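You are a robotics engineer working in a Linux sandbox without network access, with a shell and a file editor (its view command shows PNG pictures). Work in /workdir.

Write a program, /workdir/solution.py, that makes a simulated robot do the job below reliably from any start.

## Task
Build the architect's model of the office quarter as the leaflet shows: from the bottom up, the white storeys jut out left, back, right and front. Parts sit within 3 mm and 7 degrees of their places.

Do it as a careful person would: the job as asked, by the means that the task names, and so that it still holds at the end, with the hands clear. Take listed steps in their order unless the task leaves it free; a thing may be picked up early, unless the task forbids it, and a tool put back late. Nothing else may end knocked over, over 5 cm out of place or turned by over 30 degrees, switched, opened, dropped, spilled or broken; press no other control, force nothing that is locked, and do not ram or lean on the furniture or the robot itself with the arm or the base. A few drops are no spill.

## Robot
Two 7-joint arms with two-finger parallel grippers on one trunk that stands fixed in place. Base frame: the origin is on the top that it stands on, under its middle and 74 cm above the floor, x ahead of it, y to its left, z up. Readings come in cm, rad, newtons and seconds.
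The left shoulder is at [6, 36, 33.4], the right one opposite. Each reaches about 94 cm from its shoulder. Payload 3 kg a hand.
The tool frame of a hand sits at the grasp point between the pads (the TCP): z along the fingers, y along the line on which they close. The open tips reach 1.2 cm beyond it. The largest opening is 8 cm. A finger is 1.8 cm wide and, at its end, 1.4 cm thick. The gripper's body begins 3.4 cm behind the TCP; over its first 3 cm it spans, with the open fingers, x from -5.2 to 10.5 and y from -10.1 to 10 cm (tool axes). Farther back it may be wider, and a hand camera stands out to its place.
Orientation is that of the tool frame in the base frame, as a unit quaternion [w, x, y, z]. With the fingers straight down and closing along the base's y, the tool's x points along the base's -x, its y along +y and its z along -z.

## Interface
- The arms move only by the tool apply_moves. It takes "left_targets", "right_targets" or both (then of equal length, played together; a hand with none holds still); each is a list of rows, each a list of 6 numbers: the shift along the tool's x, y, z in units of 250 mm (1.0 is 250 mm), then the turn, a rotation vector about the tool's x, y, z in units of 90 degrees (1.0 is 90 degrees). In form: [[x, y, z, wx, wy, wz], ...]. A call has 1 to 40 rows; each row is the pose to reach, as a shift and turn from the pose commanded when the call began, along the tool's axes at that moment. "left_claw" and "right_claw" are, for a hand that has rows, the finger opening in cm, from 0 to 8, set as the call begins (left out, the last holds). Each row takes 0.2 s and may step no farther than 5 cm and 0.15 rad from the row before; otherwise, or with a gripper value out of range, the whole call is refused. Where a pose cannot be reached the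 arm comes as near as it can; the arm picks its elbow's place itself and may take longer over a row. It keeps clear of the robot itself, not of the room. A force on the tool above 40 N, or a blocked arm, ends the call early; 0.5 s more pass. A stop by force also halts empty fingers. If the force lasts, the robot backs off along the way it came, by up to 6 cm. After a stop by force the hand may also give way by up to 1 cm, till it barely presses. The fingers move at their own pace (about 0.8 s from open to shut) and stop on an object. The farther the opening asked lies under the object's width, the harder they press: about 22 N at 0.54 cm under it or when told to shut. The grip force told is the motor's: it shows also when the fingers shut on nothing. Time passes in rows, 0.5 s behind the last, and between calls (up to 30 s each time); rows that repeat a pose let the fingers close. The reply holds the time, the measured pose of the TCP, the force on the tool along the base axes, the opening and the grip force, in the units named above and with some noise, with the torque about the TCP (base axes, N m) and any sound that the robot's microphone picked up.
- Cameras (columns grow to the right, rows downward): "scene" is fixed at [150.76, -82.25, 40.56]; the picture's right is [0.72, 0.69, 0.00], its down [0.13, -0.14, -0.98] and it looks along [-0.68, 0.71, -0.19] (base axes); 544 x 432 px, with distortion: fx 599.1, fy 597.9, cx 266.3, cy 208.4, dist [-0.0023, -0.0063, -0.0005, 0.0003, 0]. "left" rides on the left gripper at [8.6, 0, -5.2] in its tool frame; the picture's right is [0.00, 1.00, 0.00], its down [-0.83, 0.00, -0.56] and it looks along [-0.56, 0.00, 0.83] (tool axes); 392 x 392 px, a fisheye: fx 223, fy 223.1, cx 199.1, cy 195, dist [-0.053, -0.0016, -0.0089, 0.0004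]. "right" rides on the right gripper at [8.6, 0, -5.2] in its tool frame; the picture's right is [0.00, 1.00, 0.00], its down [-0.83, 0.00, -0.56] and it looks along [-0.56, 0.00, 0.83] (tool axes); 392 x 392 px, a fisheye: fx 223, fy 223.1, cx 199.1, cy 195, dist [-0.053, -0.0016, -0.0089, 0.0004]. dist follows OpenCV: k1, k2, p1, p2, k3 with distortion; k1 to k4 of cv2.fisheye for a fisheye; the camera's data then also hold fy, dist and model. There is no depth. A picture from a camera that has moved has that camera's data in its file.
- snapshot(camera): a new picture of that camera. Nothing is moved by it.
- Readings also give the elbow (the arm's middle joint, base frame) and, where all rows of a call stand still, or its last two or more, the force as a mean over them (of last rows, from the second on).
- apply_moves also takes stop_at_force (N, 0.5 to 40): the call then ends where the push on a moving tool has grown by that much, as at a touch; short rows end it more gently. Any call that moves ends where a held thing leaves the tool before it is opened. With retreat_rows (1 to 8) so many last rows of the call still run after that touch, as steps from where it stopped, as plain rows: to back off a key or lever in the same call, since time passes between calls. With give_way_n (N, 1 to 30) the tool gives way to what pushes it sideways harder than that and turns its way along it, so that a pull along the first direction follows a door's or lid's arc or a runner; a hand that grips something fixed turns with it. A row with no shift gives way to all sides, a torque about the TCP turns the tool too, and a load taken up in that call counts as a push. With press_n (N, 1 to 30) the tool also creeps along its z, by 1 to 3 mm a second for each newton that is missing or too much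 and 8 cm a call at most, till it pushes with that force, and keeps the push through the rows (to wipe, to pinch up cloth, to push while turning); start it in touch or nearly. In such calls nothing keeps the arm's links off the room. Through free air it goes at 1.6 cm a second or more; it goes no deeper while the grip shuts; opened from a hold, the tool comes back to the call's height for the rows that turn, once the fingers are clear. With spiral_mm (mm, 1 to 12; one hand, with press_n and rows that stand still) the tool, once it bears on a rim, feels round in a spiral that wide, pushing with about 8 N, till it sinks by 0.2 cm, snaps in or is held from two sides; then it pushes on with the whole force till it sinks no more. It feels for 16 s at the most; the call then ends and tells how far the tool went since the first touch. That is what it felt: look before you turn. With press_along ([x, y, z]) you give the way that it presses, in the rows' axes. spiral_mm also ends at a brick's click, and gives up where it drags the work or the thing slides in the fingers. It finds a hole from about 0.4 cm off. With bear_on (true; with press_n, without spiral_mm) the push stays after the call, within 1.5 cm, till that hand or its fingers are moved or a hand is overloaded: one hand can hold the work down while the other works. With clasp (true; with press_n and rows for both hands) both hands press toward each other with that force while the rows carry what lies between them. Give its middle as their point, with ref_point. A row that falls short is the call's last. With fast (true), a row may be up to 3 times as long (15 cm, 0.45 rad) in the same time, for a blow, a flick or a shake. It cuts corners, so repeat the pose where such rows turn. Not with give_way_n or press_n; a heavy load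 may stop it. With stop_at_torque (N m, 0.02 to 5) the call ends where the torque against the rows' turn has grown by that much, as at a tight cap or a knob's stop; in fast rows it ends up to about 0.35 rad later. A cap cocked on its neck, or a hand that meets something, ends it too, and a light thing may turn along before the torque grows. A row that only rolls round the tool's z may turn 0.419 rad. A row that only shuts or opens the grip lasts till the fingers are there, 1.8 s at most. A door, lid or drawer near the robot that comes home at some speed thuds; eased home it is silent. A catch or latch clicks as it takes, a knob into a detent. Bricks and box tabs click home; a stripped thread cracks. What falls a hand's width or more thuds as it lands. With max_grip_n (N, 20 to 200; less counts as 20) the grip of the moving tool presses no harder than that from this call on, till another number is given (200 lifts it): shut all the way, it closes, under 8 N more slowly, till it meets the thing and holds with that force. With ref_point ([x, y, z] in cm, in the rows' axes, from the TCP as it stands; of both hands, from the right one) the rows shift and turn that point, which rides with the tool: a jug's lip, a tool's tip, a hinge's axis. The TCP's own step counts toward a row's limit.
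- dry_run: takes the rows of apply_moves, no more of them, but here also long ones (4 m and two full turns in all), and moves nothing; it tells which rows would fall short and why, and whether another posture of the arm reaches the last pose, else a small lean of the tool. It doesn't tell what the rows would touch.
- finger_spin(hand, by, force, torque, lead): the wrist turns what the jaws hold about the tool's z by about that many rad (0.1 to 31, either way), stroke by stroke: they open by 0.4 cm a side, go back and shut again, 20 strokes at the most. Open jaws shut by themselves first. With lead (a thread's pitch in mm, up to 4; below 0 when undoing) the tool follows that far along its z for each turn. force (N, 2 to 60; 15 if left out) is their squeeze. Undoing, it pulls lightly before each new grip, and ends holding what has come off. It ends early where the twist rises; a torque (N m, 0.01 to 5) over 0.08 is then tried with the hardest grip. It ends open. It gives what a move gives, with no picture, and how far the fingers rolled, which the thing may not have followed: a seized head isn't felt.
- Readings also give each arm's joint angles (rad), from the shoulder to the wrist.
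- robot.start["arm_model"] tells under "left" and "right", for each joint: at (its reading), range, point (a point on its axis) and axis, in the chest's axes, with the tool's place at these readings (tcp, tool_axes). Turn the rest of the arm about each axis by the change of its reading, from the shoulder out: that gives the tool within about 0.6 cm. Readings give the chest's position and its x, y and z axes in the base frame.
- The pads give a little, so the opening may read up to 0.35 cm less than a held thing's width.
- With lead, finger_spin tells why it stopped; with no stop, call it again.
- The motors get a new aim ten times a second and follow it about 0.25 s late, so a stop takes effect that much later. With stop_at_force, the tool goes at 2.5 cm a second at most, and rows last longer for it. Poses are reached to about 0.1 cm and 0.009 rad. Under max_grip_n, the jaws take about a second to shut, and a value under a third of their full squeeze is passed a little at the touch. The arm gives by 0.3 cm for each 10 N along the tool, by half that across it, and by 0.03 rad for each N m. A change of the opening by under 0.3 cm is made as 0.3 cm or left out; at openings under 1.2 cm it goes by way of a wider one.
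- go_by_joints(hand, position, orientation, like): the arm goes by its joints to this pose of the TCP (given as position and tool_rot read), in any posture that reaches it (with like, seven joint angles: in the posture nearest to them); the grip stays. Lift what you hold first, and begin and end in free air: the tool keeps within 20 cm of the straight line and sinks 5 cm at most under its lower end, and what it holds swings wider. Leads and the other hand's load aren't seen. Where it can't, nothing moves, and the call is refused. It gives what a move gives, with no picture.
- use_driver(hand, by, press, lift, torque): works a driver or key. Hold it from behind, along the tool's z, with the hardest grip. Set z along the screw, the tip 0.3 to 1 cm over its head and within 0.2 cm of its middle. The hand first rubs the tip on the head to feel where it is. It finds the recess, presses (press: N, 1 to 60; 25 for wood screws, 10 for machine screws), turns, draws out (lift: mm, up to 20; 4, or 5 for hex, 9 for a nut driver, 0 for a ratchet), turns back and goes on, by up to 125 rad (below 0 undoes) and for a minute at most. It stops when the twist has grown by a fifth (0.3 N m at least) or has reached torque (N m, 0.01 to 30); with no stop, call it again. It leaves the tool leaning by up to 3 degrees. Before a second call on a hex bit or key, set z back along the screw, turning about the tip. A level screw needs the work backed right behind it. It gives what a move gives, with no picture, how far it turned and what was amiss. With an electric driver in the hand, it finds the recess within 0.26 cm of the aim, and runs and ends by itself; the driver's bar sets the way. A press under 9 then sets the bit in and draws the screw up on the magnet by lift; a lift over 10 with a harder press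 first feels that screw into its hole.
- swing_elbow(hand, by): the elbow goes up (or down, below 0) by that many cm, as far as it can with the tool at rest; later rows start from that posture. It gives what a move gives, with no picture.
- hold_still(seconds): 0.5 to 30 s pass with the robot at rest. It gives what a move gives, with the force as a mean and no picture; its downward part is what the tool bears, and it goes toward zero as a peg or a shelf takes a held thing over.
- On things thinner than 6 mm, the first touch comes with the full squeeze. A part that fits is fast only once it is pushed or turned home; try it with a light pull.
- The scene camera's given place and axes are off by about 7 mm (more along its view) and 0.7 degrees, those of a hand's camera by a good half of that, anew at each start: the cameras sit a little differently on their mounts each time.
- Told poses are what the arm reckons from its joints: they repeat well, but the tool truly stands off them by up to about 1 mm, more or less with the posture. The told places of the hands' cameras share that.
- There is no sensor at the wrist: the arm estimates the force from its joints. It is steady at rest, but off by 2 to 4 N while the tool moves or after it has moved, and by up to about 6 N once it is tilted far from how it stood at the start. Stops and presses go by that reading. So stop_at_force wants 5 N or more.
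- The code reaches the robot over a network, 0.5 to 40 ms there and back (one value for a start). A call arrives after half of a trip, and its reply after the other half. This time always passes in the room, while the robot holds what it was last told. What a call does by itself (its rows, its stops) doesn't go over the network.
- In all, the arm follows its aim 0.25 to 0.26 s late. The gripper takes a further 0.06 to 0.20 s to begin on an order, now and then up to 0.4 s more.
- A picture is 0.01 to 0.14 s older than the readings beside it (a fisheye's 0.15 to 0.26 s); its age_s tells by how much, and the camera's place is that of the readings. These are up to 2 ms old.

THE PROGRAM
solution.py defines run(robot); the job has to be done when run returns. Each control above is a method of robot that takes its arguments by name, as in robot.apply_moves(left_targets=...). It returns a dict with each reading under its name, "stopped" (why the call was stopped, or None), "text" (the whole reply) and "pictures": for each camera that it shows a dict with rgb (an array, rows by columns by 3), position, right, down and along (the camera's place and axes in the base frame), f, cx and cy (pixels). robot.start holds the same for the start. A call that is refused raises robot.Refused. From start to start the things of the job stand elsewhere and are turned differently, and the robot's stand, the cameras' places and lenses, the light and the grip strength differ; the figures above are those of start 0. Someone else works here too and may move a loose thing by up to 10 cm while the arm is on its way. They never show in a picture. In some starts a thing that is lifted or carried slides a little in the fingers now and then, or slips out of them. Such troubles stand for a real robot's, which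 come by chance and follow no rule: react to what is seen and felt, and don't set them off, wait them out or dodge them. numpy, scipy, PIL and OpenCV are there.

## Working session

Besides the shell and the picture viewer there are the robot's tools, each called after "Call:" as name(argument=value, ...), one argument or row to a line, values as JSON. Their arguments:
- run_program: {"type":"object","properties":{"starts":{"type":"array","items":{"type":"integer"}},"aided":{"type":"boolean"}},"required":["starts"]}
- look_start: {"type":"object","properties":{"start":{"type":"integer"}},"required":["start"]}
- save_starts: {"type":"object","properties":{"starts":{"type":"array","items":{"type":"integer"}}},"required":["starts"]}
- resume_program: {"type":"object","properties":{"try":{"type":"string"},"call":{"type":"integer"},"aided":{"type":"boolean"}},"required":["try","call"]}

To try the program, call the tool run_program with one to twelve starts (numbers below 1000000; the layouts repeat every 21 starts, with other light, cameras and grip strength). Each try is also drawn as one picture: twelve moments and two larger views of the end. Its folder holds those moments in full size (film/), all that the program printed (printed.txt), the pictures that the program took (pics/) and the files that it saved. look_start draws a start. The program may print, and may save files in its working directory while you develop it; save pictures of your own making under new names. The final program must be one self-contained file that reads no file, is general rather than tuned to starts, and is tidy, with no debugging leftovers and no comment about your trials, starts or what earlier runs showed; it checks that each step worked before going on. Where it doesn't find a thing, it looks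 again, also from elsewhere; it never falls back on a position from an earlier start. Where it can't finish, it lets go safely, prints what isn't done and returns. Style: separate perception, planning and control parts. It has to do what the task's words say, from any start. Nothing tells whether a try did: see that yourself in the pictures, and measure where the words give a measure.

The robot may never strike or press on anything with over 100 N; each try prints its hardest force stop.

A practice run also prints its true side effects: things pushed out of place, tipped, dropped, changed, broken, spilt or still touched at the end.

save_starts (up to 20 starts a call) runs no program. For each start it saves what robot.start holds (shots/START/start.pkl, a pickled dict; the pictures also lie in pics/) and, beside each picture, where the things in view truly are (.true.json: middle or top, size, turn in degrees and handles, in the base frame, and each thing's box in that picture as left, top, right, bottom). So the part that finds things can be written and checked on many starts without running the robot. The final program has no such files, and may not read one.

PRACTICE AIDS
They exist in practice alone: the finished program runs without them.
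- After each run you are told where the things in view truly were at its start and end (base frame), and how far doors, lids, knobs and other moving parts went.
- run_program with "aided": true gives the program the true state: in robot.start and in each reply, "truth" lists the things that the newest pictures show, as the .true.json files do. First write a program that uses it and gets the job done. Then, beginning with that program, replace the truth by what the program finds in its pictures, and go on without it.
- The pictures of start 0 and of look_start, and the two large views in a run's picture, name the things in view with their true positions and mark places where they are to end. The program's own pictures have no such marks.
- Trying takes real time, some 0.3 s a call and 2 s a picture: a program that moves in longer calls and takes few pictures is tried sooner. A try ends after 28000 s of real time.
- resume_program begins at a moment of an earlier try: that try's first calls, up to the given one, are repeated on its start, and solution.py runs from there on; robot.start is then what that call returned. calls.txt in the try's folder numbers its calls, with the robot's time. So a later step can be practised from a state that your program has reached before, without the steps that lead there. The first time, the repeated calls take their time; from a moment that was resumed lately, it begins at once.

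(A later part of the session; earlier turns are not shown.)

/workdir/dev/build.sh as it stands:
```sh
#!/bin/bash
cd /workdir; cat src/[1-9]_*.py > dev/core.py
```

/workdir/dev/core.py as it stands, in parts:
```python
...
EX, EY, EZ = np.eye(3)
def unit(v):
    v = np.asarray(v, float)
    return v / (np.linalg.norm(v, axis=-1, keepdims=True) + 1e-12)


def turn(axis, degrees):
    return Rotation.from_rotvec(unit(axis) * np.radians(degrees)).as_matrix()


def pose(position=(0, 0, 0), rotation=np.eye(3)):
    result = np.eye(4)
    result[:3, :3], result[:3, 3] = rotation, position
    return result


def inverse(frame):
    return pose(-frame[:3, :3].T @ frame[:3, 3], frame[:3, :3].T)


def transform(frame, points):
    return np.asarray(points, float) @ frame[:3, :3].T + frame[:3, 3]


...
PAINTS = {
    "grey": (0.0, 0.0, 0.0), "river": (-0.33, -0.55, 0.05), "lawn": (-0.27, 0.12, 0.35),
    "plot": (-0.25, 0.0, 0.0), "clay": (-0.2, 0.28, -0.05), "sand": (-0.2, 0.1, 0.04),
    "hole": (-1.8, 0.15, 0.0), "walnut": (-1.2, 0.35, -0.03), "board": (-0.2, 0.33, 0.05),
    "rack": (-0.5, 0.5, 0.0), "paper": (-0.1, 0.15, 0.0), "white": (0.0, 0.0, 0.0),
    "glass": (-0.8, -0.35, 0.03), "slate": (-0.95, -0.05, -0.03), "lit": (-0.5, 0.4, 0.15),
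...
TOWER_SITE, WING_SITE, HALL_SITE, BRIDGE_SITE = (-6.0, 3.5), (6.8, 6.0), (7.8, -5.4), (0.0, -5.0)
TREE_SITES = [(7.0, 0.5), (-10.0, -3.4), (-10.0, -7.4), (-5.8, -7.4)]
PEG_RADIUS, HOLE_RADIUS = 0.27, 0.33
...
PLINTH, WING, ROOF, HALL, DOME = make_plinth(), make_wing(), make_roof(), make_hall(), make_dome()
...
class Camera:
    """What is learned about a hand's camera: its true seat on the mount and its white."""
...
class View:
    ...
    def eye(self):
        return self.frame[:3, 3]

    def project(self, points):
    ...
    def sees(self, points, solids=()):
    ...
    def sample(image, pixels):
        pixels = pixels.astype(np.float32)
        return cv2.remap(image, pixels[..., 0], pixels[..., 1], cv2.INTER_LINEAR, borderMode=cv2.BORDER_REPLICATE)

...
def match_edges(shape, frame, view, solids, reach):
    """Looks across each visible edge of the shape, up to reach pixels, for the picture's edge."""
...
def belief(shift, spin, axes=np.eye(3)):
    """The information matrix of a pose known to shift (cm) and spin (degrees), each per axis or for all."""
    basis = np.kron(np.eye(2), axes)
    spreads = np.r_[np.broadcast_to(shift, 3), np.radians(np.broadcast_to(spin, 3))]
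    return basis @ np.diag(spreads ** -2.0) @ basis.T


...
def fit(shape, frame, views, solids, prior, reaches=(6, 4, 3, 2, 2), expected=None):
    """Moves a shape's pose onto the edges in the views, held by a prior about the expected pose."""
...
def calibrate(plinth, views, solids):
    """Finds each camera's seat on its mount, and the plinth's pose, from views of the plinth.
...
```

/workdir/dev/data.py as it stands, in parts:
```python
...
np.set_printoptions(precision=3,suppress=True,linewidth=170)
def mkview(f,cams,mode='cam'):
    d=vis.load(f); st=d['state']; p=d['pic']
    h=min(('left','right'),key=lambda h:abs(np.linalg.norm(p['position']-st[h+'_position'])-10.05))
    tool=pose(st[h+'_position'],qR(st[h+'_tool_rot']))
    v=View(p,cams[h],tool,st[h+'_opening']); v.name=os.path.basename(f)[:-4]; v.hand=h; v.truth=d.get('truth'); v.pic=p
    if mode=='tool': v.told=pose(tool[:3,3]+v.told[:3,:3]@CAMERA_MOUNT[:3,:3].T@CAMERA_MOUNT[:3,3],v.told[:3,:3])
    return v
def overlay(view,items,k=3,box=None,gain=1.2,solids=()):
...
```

```bash
cd /workdir
cd dev; sed -i "s/def mkview(f,cams,mode='cam')/def mkview(f,cams,mode='tool')/" data.py; cat >> data.py <<'EOF'
def survey(s,run='008'):
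    cams={'left':Camera(),'right':Camera()}
    D=f'/workdir/runs/{run}_start{s}/'
    V=[mkview(f,cams) for f in sorted(glob.glob(D+'*_cal*.pkl'))+sorted(glob.glob(D+'*_over.pkl'))+sorted(glob.glob(D+'*_grid*.pkl'))]
    T={}
    for v in V:
        for t in v.truth: T[(t['name'],tuple(t['centre']))]=t
    T=list(T.values())
    t=[t for t in T if t['name']=='site plinth'][0]
    P=pose(t['centre'][:2]+[.9],turn(EZ,t['yaw']))
    P,tot,m=calibrate(P,V[:10]+[v for v in V if v.name[-5:] in('grid0','grid1')],[])
    return V,T,P,cams
def edge_report(shape,obs,minn=8):
    G={}
    for fr,v,sol in obs:
        m=match_edges(shape,fr,v,sol,3)
        if m is None: continue
        loc=transform(inverse(fr),m.points); g=m.gradients@fr[:3,:3]
        for p,gg,o,c,w in zip(loc,g,m.offsets,m.clarity,m.weights):
            if c<.3 or w<.25 or not len(shape.edge_points): continue
            d=np.linalg.norm(shape.edge_points-p,axis=1); i=d.argmin()
            if d[i]>1e-4: continue
            t=shape.edge_tangents[i]
            if abs(t).max()<.9999 or abs(unit(shape.edge_across[i,0])).max()<.9999: continue
            ax=np.argmax(abs(t)); key=('xyz'[ax],)+tuple(np.delete(p,ax).round(2))+(list(PAINTS)[shape.edge_paints[i,0]],)
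            G.setdefault(key,[]).append(np.r_[np.delete(gg,ax),o])
    for k,r in sorted(G.items()):
        r=np.array(r)
        if len(r)<minn: continue
        w=np.ones(len(r))
        for _ in range(5):
            x=np.linalg.solve((r[:,:2].T*w)@r[:,:2]+np.eye(2)*100,(r[:,:2].T*w)@r[:,2]); w=1/(1+((r[:,2]-r[:,:2]@x)/.4)**2)
        print('  along',k[0],'at',float(k[1]),float(k[2]),k[3],'n',len(r),'corr',x)
EOF
cat > t_pl.py <<'EOF'
from data import *
obs=[];cols={}
for s in (0,7,8,10,15,16):
    V,T,P,cams=survey(s)
    for v in V[:8]+[v for v in V if v.name[-5:] in('grid0','grid1')]:
        f=fit(PLINTH,P,[v],[],belief(.1,.05),(2,2)); obs.append((f.frame,v,[]))
    for v in V[:8]+V[10:12]:
        pts=transform(P,PLINTH.spot_points); ok=v.sees(pts); t=v.sample(v.raw_tones,v.project(pts)[None])[0]
        g=np.median(t[ok&(PLINTH.spot_paints==0)],0)
        if s in(0,7): print(s,v.name,g)
        for i in set(PLINTH.spot_paints): 
            k=ok&(PLINTH.spot_paints==i)
            if k.any(): cols.setdefault(i,[]).append(np.median(t[k],0)-g)
for i,c in cols.items(): print(list(PAINTS)[i],np.mean(c,0),np.std(c,0))
edge_report(PLINTH,obs,30)
# discs
for site,r in [(HALL_SITE,2.6)]+[(t,HOLE_RADIUS) for t in TREE_SITES]:
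    R=[]
    for fr,v,_ in obs:
        m=match_edges(PLINTH,fr,v,[],3); loc=transform(inverse(fr),m.points); g=m.gradients@fr[:3,:3]
        d=loc[:,:2]-site; k=(abs(np.linalg.norm(d,axis=1)-r)<.01)&(m.clarity>.3)&(abs(m.offsets)<1.8)
        R.append(np.c_[g[k,:2],np.sum(g[k,:2]*unit(d[k]),1),m.offsets[k]])
    R=np.vstack(R); print(site,np.linalg.lstsq(R[:,:3],R[:,3],rcond=None)[0])
EOF
python3 t_pl.py
```

```text
0 left_cal0 [ 4.831 -0.083  0.045]
0 left_cal1 [ 4.845 -0.075  0.043]
0 left_cal2 [ 4.847 -0.088  0.043]
0 left_cal3 [ 4.991 -0.079  0.041]
0 right_cal0 [ 4.988 -0.097  0.033]
0 right_cal1 [ 5.017 -0.073  0.029]
0 right_cal2 [ 4.947 -0.073  0.032]
0 right_cal3 [ 5.004 -0.077  0.032]
0 left_grid0 [ 4.969 -0.082  0.043]
0 left_grid1 [ 5.001 -0.108  0.05 ]
7 left_cal0 [ 5.224 -0.061  0.032]
7 left_cal1 [ 5.211 -0.063  0.031]
7 left_cal2 [ 5.197 -0.07   0.032]
7 left_cal3 [ 5.227 -0.06   0.032]
7 right_cal0 [ 4.925 -0.067  0.033]
7 right_cal1 [ 5.058 -0.03   0.029]
7 right_cal2 [ 5.061 -0.034  0.028]
7 right_cal3 [ 5.089 -0.036  0.031]
7 left_grid0 [ 5.114 -0.07   0.032]
7 left_grid1 [ 5.17  -0.101  0.037]
grey [0. 0. 0.] [0. 0. 0.]
river [-0.29  -0.314  0.068] [0.064 0.027 0.009]
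lawn [-0.309  0.088  0.275] [0.071 0.03  0.009]
plot [-0.259 -0.021 -0.001] [0.053 0.022 0.005]
clay [-0.29   0.175 -0.052] [0.085 0.031 0.007]
  along x at -9.35 1.8 grey n 2032 corr [ 0.02  -0.017]
  along x at -9.0 1.8 lawn n 696 corr [-0.003 -0.033]
  along x at -7.73 1.8 hole n 139 corr [0.026 0.013]
  along x at -7.07 1.8 hole n 138 corr [-0.058  0.018]
  along x at -6.06 1.8 hole n 142 corr [0.017 0.002]
  along x at -3.94 1.8 hole n 142 corr [-0.025  0.011]
  along x at -3.73 1.8 hole n 69 corr [0.033 0.01 ]
  along x at -3.07 1.8 hole n 69 corr [-0.047 -0.   ]
  along x at -1.8 1.8 lawn n 706 corr [-0.005  0.007]
  along x at -1.3 1.8 lawn n 872 corr [-0.094  0.018]
  along x at 0.17 1.8 hole n 67 corr [-0.028  0.01 ]
  along x at 0.5 1.8 plot n 576 corr [-0.001  0.008]
  along x at 0.83 1.8 hole n 66 corr [-0.111  0.004]
  along x at 2.3 1.8 lawn n 858 corr [-0.079  0.012]
  along x at 3.7 1.8 clay n 791 corr [0.021 0.009]
  along x at 6.5 1.8 plot n 568 corr [0.037 0.007]
  along x at 8.3 1.8 clay n 755 corr [0.057 0.004]
  along x at 9.35 1.8 grey n 2069 corr [-0.005 -0.014]
  along y at -11.85 1.8 grey n 1629 corr [-0.001 -0.028]
  along y at -11.5 1.8 lawn n 680 corr [-0.001 -0.003]
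  along y at -10.33 1.8 hole n 138 corr [0.017 0.024]
  along y at -9.67 1.8 hole n 140 corr [-0.075  0.032]
  along y at -9.0 1.8 plot n 575 corr [-0.029  0.022]
  along y at -6.13 1.8 hole n 69 corr [0.025 0.015]
  along y at -5.47 1.8 hole n 69 corr [-0.066  0.011]
  along y at -4.0 1.8 lawn n 696 corr [0.002 0.015]
  along y at -3.26 1.8 hole n 140 corr [0.018 0.024]
  along y at -3.0 1.8 plot n 572 corr [-0.003  0.007]
  along y at -1.94 1.8 hole n 141 corr [-0.024 -0.01 ]
  along y at -1.2 1.8 river n 1842 corr [-0.002  0.013]
  along y at 1.2 1.8 river n 1839 corr [0.008 0.002]
  along y at 1.94 1.8 hole n 144 corr [0.027 0.042]
  along y at 2.0 1.8 lawn n 283 corr [0.006 0.012]
  along y at 2.2 1.8 clay n 417 corr [ 0.002 -0.   ]
  along y at 3.26 1.8 hole n 142 corr [-0.003 -0.016]
  along y at 6.67 1.8 hole n 67 corr [0.057 0.011]
  along y at 7.33 1.8 hole n 66 corr [-0.022 -0.008]
  along y at 10.4 1.8 sand n 62 corr [ 0.041 -0.   ]
  along y at 11.4 1.8 clay n 340 corr [ 0.03  -0.056]
  along y at 11.5 1.8 lawn n 244 corr [ 0.02  -0.066]
  along y at 11.85 1.8 grey n 1371 corr [-0.014 -0.007]
(7.8, -5.4) [ 0.039 -0.103  0.006]
(7.0, 0.5) [ 0.016 -0.072 -0.043]
(-10.0, -3.4) [-0.037 -0.007 -0.044]
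(-10.0, -7.4) [-0.032 -0.021 -0.045]
(-5.8, -7.4) [-0.02  -0.017 -0.045]
```

```bash
cd /workdir; ls; wc -l src/*.py dev/*.py; cat src/1_geometry.py
```

```text
dev
layouts.txt
pics
runs
shots
solution.py
src
start0
  115 src/1_geometry.py
  281 src/2_kit.py
  284 src/3_perception.py
   33 dev/base.py
  680 dev/core.py
   58 dev/data.py
   11 dev/t_cal.py
   23 dev/t_pl.py
   43 dev/vis.py
 1528 total
"""Builds the architect's model of the office quarter with two arms.

Lengths are in cm, poses are 4x4 matrices in the robot's base frame. The file has six parts:
geometry, the kit (shapes and the leaflet's steps), perception, planning, control and the job.
"""
import itertools
from collections import namedtuple

import cv2
import numpy as np
from scipy.spatial import ConvexHull
from scipy.spatial.transform import Rotation

# ======================================================================================
# Geometry
# ======================================================================================

EX, EY, EZ = np.eye(3)


def unit(v):
    v = np.asarray(v, float)
    return v / (np.linalg.norm(v, axis=-1, keepdims=True) + 1e-12)


def turn(axis, degrees):
    return Rotation.from_rotvec(unit(axis) * np.radians(degrees)).as_matrix()


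def pose(position=(0, 0, 0), rotation=np.eye(3)):
    result = np.eye(4)
    result[:3, :3], result[:3, 3] = rotation, position
    return result


def inverse(frame):
    return pose(-frame[:3, :3].T @ frame[:3, 3], frame[:3, :3].T)


def transform(frame, points):
    return np.asarray(points, float) @ frame[:3, :3].T + frame[:3, 3]


def shifted(frame, shift):
    return pose(frame[:3, 3] + shift, frame[:3, :3])


def twisted(frame, twist, centre):
    """The frame shifted by twist[:3] and turned about centre by the rotation vector twist[3:]."""
    rotation = Rotation.from_rotvec(twist[3:]).as_matrix()
    return pose(centre + twist[:3] + rotation @ (frame[:3, 3] - centre), rotation @ frame[:3, :3])


def twist_between(start, end, point=(0, 0, 0)):
    """Shift of a point that rides with the frame, and the frame's rotation vector."""
    spin = Rotation.from_matrix(end[:3, :3] @ start[:3, :3].T).as_rotvec()
    return np.r_[transform(end, point) - transform(start, point), spin]


def degrees_between(a, b):
    return np.degrees(np.arccos(np.clip(np.sum(unit(a) * unit(b), axis=-1), -1, 1)))


def rotation_onto(a, b):
    """The smallest rotation that takes direction a to direction b."""
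    axis = np.cross(a, b)
    if np.linalg.norm(axis) < 1e-9:
        axis = np.cross(a, EX if abs(a[0]) < 0.9 else EY)
    return turn(axis, degrees_between(a, b))


class Solid:
    """A convex body, as the half spaces normals . p + offsets <= 0."""

    def __init__(self, corners, planes=None):
        self.corners = np.asarray(corners, float)
        if planes is None:
            planes = np.unique(ConvexHull(self.corners).equations.round(5), axis=0)
        self.normals, self.offsets = planes[:, :3], planes[:, 3]
        self.centre = (self.corners.min(0) + self.corners.max(0)) / 2
        self.radius = np.linalg.norm(self.corners - self.centre, axis=1).max()

    @classmethod
    def box(cls, low, high):
        planes = np.c_[np.r_[np.eye(3), -np.eye(3)], np.r_[-np.asarray(high, float), low]]
        return cls(list(itertools.product(*zip(low, high))), planes)

    @classmethod
    def lathe(cls, profile, sides=16):
        angles = np.arange(sides) * 2 * np.pi / sides
        return cls([(r * np.cos(a), r * np.sin(a), z) for r, z in profile for a in angles])

    def placed(self, frame):
        normals = self.normals @ frame[:3, :3].T
        return Solid(transform(frame, self.corners), np.c_[normals, self.offsets - normals @ frame[:3, 3]])

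    def distance(self, points):
        """A lower bound of each point's distance from the body, negative inside."""
        return (points @ self.normals.T + self.offsets).max(-1)

    def hides(self, eye, points, shrink=0.04):
        """Which of the points the body hides from the eye."""
        rays = points - eye
        along = np.clip(rays @ (self.centre - eye) / np.sum(rays * rays, 1), 0, 1)
        hidden = np.linalg.norm(eye + along[:, None] * rays - self.centre, axis=1) < self.radius
        if hidden.any():
            rate = rays[hidden] @ self.normals.T
            rate[np.abs(rate) < 1e-9] = 1e-9
            crossing = -(self.normals @ eye + self.offsets + shrink) / rate
            enter = np.where(rate < 0, crossing, 0).max(1).clip(0)
            leave = np.where(rate > 0, crossing, 1).min(1).clip(None, 1)
            hidden[hidden] = enter < leave
        return hidden
```

```bash
cd /workdir; cat src/2_kit.py
```

```text
# ======================================================================================
# The kit: shapes of the parts and the leaflet's steps
# ======================================================================================

# Paints as (brightness, warmth, greenness) against the plinth's grey, see colour_tones().
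PAINTS = {
    "grey": (0.0, 0.0, 0.0), "river": (-0.33, -0.55, 0.05), "lawn": (-0.27, 0.12, 0.35),
    "plot": (-0.25, 0.0, 0.0), "clay": (-0.2, 0.28, -0.05), "sand": (-0.2, 0.1, 0.04),
    "hole": (-1.8, 0.15, 0.0), "walnut": (-1.2, 0.35, -0.03), "board": (-0.2, 0.33, 0.05),
    "rack": (-0.5, 0.5, 0.0), "paper": (-0.1, 0.15, 0.0), "white": (0.0, 0.0, 0.0),
    "glass": (-0.8, -0.35, 0.03), "slate": (-0.95, -0.05, -0.03), "lit": (-0.5, 0.4, 0.15),
    "orange": (-0.65, 0.8, -0.15), "pane": (-0.2, 0.1, 0.0), "navy": (-0.9, -0.65, -0.15),
    "cream": (-0.15, 0.2, 0.08), "teal": (-0.65, -0.5, 0.45), "red": (-1.05, 0.8, -0.45),
    "green": (-0.8, 0.1, 0.55), "leaf": (-0.95, 0.2, 0.65), "yellow": (-0.6, 1.0, 0.5),
    "bark": (-0.9, 0.45, -0.03), "steel": (-0.3, 0.0, 0.0),
}
PAINT_INDEX = {name: index for index, name in enumerate(PAINTS)}
UNKNOWN_PAINT = -1

# A place to pinch a part. For a round part closing is None: any direction across its axis.
Grip = namedtuple("Grip", "point closing width cost")


class Shape:
    """A rigid thing: convex solids, edges and outlines to look for, painted spots and grips.

    Each edge sample holds, for the two faces that meet there, the normal, the paint and a vector
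    across the face to its next feature.
    """

    def __init__(self, name, symmetry=1, spacing=0.4):
        self.name, self.symmetry, self.spacing = name, symmetry, spacing
        self.solids, self.outlines, self.grips = [], [], []
        self.edge_rows, self.spot_rows = [], []

    @property
    def is_round(self):
        return self.symmetry == 0

    def along(self, start, end, margin=0.25):
        length = np.linalg.norm(np.subtract(end, start))
        count = max(1, int(round((length - 2 * margin) / self.spacing)))
        steps = (margin + (np.arange(count) + 0.5) / count * (length - 2 * margin)) / length
        return np.asarray(start) + steps[:, None] * np.subtract(end, start)

    def add_edge(self, points, tangent, normals, across, paints, weight=1.0):
        paints = [PAINT_INDEX[paint] for paint in paints]
        self.edge_rows += [(point, tangent, normals, across, paints, weight) for point in points]

    def add_spots(self, points, normal, paint):
        self.spot_rows += [(point, normal, PAINT_INDEX[paint]) for point in points]

    def add_box(self, low, high, paint, top=None, rim=None, plain=(0, 1, 2)):
        """A box. Its sides are plain for a width of rim only; faces across the plain axes get spots."""
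        low, high = np.array(low, float), np.array(high, float)
        self.solids.append(Solid.box(low, high))
        size, axes = high - low, np.eye(3)

        def paint_of(axis, side):
            return top if top and axis == 2 and side > 0 else paint

        for (a, b), side_a, side_b in itertools.product([(0, 1), (0, 2), (1, 2)], (-1, 1), (-1, 1)):
            run = 3 - a - b
            start = low.copy()
            start[a], start[b] = (low, high)[side_a > 0][a], (low, high)[side_b > 0][b]
            across = [-side_b * axes[b] * (rim if rim and a < 2 else size[b]),
                      -side_a * axes[a] * (rim if rim and b < 2 else size[a])]
            self.add_edge(self.along(start, start + axes[run] * size[run], min(0.25, size[run] / 4)), axes[run],
                          [side_a * axes[a], side_b * axes[b]], across, [paint_of(a, side_a), paint_of(b, side_b)])
        for axis, side in itertools.product(plain, (-1, 1)):
            shares = [(np.arange(n) + 0.5) / n for n in np.clip(np.round(size / 1.1), 1, 6)]
            shares[axis] = [float(side > 0)]
            self.add_spots(low + size * list(itertools.product(*shares)), side * axes[axis], paint_of(axis, side))

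    def add_round(self, profile, paint, weight=1.0, sides=32):
        """A convex body of revolution about z, from (radius, height) pairs."""
        self.solids.append(Solid.lathe(profile))
        self.outlines.append((Solid.lathe(profile, sides).corners, PAINT_INDEX[paint], weight))
        closed = [(0, profile[0][1])] + list(profile) + [(0, profile[-1][1])]
        for (r0, z0), (r1, z1) in zip(closed, closed[1:]):
            radius = (r0 + r1) / 2 if z0 != z1 else 0.7 * max(r0, r1)
            count = int(round(2 * np.pi * radius * np.hypot(r1 - r0, z1 - z0) / 0.35))
            for angle in np.arange(min(count, 20)) * 2 * np.pi / max(1, min(count, 20)):
                out = np.array([np.cos(angle), np.sin(angle), 0])
                self.add_spots([out * radius + EZ * (z0 + z1) / 2], unit(out * (z1 - z0) + EZ * (r0 - r1)), paint)

    def ring(self, centre, radius):
        count = max(8, int(round(2 * np.pi * radius / self.spacing)))
        for angle in np.arange(count) * 2 * np.pi / count:
            out = np.array([np.cos(angle), np.sin(angle), 0])
            yield np.asarray(centre) + radius * out, out, np.cross(EZ, out)

    def add_disc(self, centre, radius, paint, ground, normal=EZ):
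        for point, out, tangent in self.ring(centre, radius):
            self.add_edge([point], tangent, [normal, normal], [-2 * radius * out, out], [paint, ground])

    def add_panel(self, centre, half_a, half_b, paint, ground, ends=True):
        """A painted rectangle that faces along half_a x half_b."""
        centre, half_a, half_b = (np.array(v, float) for v in (centre, half_a, half_b))
        normal = unit(np.cross(half_a, half_b))
        for run, out in [(half_a, half_b), (half_a, -half_b), (half_b, half_a), (half_b, -half_a)][:4 if ends else 2]:
            points = self.along(centre + out - run, centre + out + run, min(0.25, np.linalg.norm(run) / 2))
            self.add_edge(points, unit(run), [normal, normal], [-2 * out, unit(out)], [paint, ground])

    def add_windows(self, low, high, rows, paint, wall):
        """Bands of windows round the four sides of a box."""
        middle, half = np.add(low, high) / 2, np.subtract(high, low) / 2
        for (z0, z1), out in itertools.product(rows, (EX, EY, -EX, -EY)):
            run = np.cross(EZ, out)
            centre = middle + out * half + EZ * ((z0 + z1) / 2 - middle[2])
            self.add_panel(centre, run * (half - 0.2), EZ * (z1 - z0) / 2, paint, wall)

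    def add_stud(self, centre, half, paint, weight=0.5):
        """A chamfered stud; half is its radius, or its half length and half width."""
        layers = [(0, 0), (0, STUD_HEIGHT - 0.18), (0.18, STUD_HEIGHT)]
        if np.isscalar(half):
            corners = Solid.lathe([(half - inset, z) for inset, z in layers]).corners
        else:
            corners = np.array([(sx * (half[0] - inset), sy * (half[1] - inset), z)
                                for inset, z in layers for sx in (-1, 1) for sy in (-1, 1)])
        self.solids.append(Solid(corners + centre))
        self.outlines.append((corners + centre, PAINT_INDEX[paint], weight))

    def add_socket(self, half, paint):
        if np.isscalar(half):
            self.add_disc((0, 0, 0), half, paint, paint, -EZ)
        else:
            self.add_panel((0, 0, 0), EY * half[1], EX * half[0], paint, paint)

    def buried(self, points, depth):
        return np.any([solid.distance(points) < -depth for solid in self.solids], axis=0)

    def finish(self):
        """Packs the samples into arrays, without those at the joints between solids."""
        columns = [np.array(column) for column in zip(*self.edge_rows)] or \
            [np.zeros((0,) + size, kind) for size, kind in
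             [((3,), float), ((3,), float), ((2, 3), float), ((2, 3), float), ((2,), int), ((), float)]]
        points, _, normals, across = columns[:4]
        joint = np.zeros(len(points), bool)
        for face in range(2):
            joint |= self.buried(points + 0.05 * normals[:, face] + 0.05 * unit(across[:, face]), 0.01)
        self.edge_points, self.edge_tangents, self.edge_normals, self.edge_across, self.edge_paints, \
            self.edge_weights = (column[~joint] for column in columns)
        points, normals, paints = (np.array(column) for column in zip(*self.spot_rows))
        free = ~self.buried(points + 0.05 * normals, 0.0)
        self.spot_points, self.spot_normals, self.spot_paints = points[free], normals[free], paints[free]
        self.corners = np.vstack([solid.corners for solid in self.solids])
        self.centre = (self.corners.min(0) + self.corners.max(0)) / 2
        self.radius = np.linalg.norm(self.corners - self.centre, axis=1).max()
        return self


STUD_HEIGHT = 0.7
STUD, LONG_STUD = (0.75, 0.75), (2.5, 0.75)
BOARD_TOP, PLINTH_TOP = 0.9, 1.8
TOWER_SITE, WING_SITE, HALL_SITE, BRIDGE_SITE = (-6.0, 3.5), (6.8, 6.0), (7.8, -5.4), (0.0, -5.0)
TREE_SITES = [(7.0, 0.5), (-10.0, -3.4), (-10.0, -7.4), (-5.8, -7.4)]
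PEG_RADIUS, HOLE_RADIUS = 0.27, 0.33


def make_block(name, low, high, paint, symmetry, stud=None, socket=STUD, windows=(), glass=None):
    shape = Shape(name, symmetry)
    rim = 0.28 if windows else None
    shape.add_box(low, high, paint, rim=rim, plain=(2,) if windows else (0, 1, 2))
    shape.add_windows(low, high, windows, glass, paint)
    shape.add_socket(np.add(socket, 0.07), paint)
    if stud:
        shape.add_stud((0, 0, high[2]), stud, paint)
    return shape


def make_storey():
    shape = make_block("storey", (-2.5, -2.5, 0), (5.1, 2.5, 2.4), "white", 1, STUD, STUD,
                       [(0.28, 0.92), (1.4, 2.05)], "glass")
    return shape.finish()


def make_lobby():
    shape = make_block("lobby block", (-2.8, -2.8, 0), (2.8, 2.8, 2.2), "slate", 4, STUD, STUD, [(0.3, 1.9)], "lit")
    return shape.finish()


def make_garden():
    shape = make_block("roof garden", (-2.5, -2.5, 0), (2.5, 2.5, 1.6), "green", 4, STUD)
    return shape.finish()


def make_top():
    shape = Shape("tower top", 4, 0.3)
    low, high = (-1.7, -1.7, 0), (1.7, 1.7, 2.4)
    shape.add_box(low, high, "yellow", plain=(2,))
    shape.add_windows(low, high, [(0.27, 0.85)], "glass", "yellow")
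    shape.add_socket(np.add(STUD, 0.07), "yellow")
    shape.add_disc((0, 0, 2.4), HOLE_RADIUS, "yellow", "yellow")
    for out in (EX, EY, -EX, -EY):
        shape.add_spots([1.7 * out + 1.6 * EZ + s * np.cross(EZ, out) for s in (-1, 0, 1)], out, "yellow")
    return shape.finish()


def make_wing():
    shape = make_block("wing floor", (-4.5, -2.2, 0), (4.5, 2.2, 2.0), "orange", 2, LONG_STUD, LONG_STUD,
                       [(0.25, 0.82), (1.18, 1.75)], "pane")
    return shape.finish()


def make_roof():
    shape = make_block("solar roof", (-4.5, -2.2, 0), (4.5, 2.2, 1.5), "navy", 2, None, LONG_STUD)
    return shape.finish()


def make_hall():
    shape = Shape("round hall", 0)
    shape.add_round([(2.5, 0), (2.5, 2.2)], "cream")
    shape.add_stud((0, 0, 2.2), 0.75, "cream")
    shape.add_socket(0.82, "cream")
    return shape.finish()


def make_dome():
    shape = Shape("dome", 0)
    shape.add_round([(2.5, 0), (2.5, 0.9), (2.3, 1.7), (1.76, 2.4), (0.95, 2.85), (0.05, 3.0)], "teal")
    shape.add_socket(0.82, "teal")
    return shape.finish()


def make_bridge():
    shape = Shape("footbridge", 2, 0.3)
    shape.add_box((-3.6, -1, 2.0), (3.6, 1, 2.8), "red")
    for side in (-1, 1):
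        shape.add_box((side * 2.6 - 0.6, -1, 0), (side * 2.6 + 0.6, 1, 2.0), "red")
        shape.add_box((-3.6, side * 0.9 - 0.1, 2.8), (3.6, side * 0.9 + 0.1, 3.3), "red")
    return shape.finish()


def make_tree():
    shape = Shape("tree", 0, 0.25)
    shape.add_round([(0.55, 2.2), (1.0, 2.55), (1.13, 3.2), (1.13, 3.7), (1.0, 4.28), (0.62, 4.76), (0.05, 5.0)], "leaf")
    shape.add_round([(0.17, 0), (PEG_RADIUS, 0.12), (PEG_RADIUS, 2.2)], "bark")
    return shape.finish()


def make_spire():
    shape = Shape("spire", 0, 0.25)
    shape.add_round([(0.7, 0.9), (0.7, 2.3)], "steel")
    shape.add_round([(0.17, 0), (PEG_RADIUS, 0.12), (PEG_RADIUS, 0.9)], "steel")
    shape.add_round([(PEG_RADIUS, 2.3), (0.14, 5.6)], "steel")
    return shape.finish()


def make_plinth():
    shape = Shape("plinth", 1, 0.7)
    shape.solids.append(Solid.box((-12, -9.5, 0), (12, 9.5, PLINTH_TOP)))

    def paint(x, y, half_x, half_y, name, ground="grey", ends=True):
        shape.add_panel((x, y, PLINTH_TOP), EY * half_y, -EX * half_x, name, ground, ends)
        spots = [(x + a * half_x, y + b * half_y, PLINTH_TOP) for a in (-0.7, 0.7) for b in (-0.7, -0.2, 0.2, 0.7)]
        shape.add_spots(spots, EZ, name)

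    shape.add_panel((0, 0, PLINTH_TOP), EX * 11.85, EY * 9.35, "grey", "walnut")
    paint(0, 0, 1.2, 9.35, "river", ends=False)
    paint(*TOWER_SITE, 3.0, 3.0, "plot")
    paint(*WING_SITE, 4.6, 2.3, "clay")
    paint(6.75, 0.5, 4.75, 1.8, "lawn")
    paint(-7.75, -5.4, 3.75, 3.6, "lawn")
    for side in (-1, 1):
        shape.add_panel((2.6 * side, BRIDGE_SITE[1], PLINTH_TOP), EX * 0.66, EY * 1.06, "hole", "grey")
    shape.add_disc((*HALL_SITE, PLINTH_TOP), 2.6, "sand", "grey")
    for site in TREE_SITES:
        shape.add_disc((*site, PLINTH_TOP), HOLE_RADIUS, "hole", "lawn")
    shape.add_spots([(x, y, PLINTH_TOP) for x, y in [(-10.5, 8), (-6, 8), (-2, 8), (-10.5, 3), (-2, 3), (-10.5, -0.5),
                                                     (-2.5, -1), (-2.5, -8), (3, -8), (3.5, -2.5), (11, -8.5)]], EZ, "grey")
    for site, half in [(TOWER_SITE, STUD), (WING_SITE, LONG_STUD), (HALL_SITE, 0.75)]:
        shape.add_stud((*site, PLINTH_TOP), half, "plot", 0.2)
    return shape.finish()


PLINTH, WING, ROOF, HALL, DOME = make_plinth(), make_wing(), make_roof(), make_hall(), make_dome()
BRIDGE, TREE, LOBBY, STOREY = make_bridge(), make_tree(), make_lobby(), make_storey()
GARDEN, TOP, SPIRE = make_garden(), make_top(), make_spire()
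```

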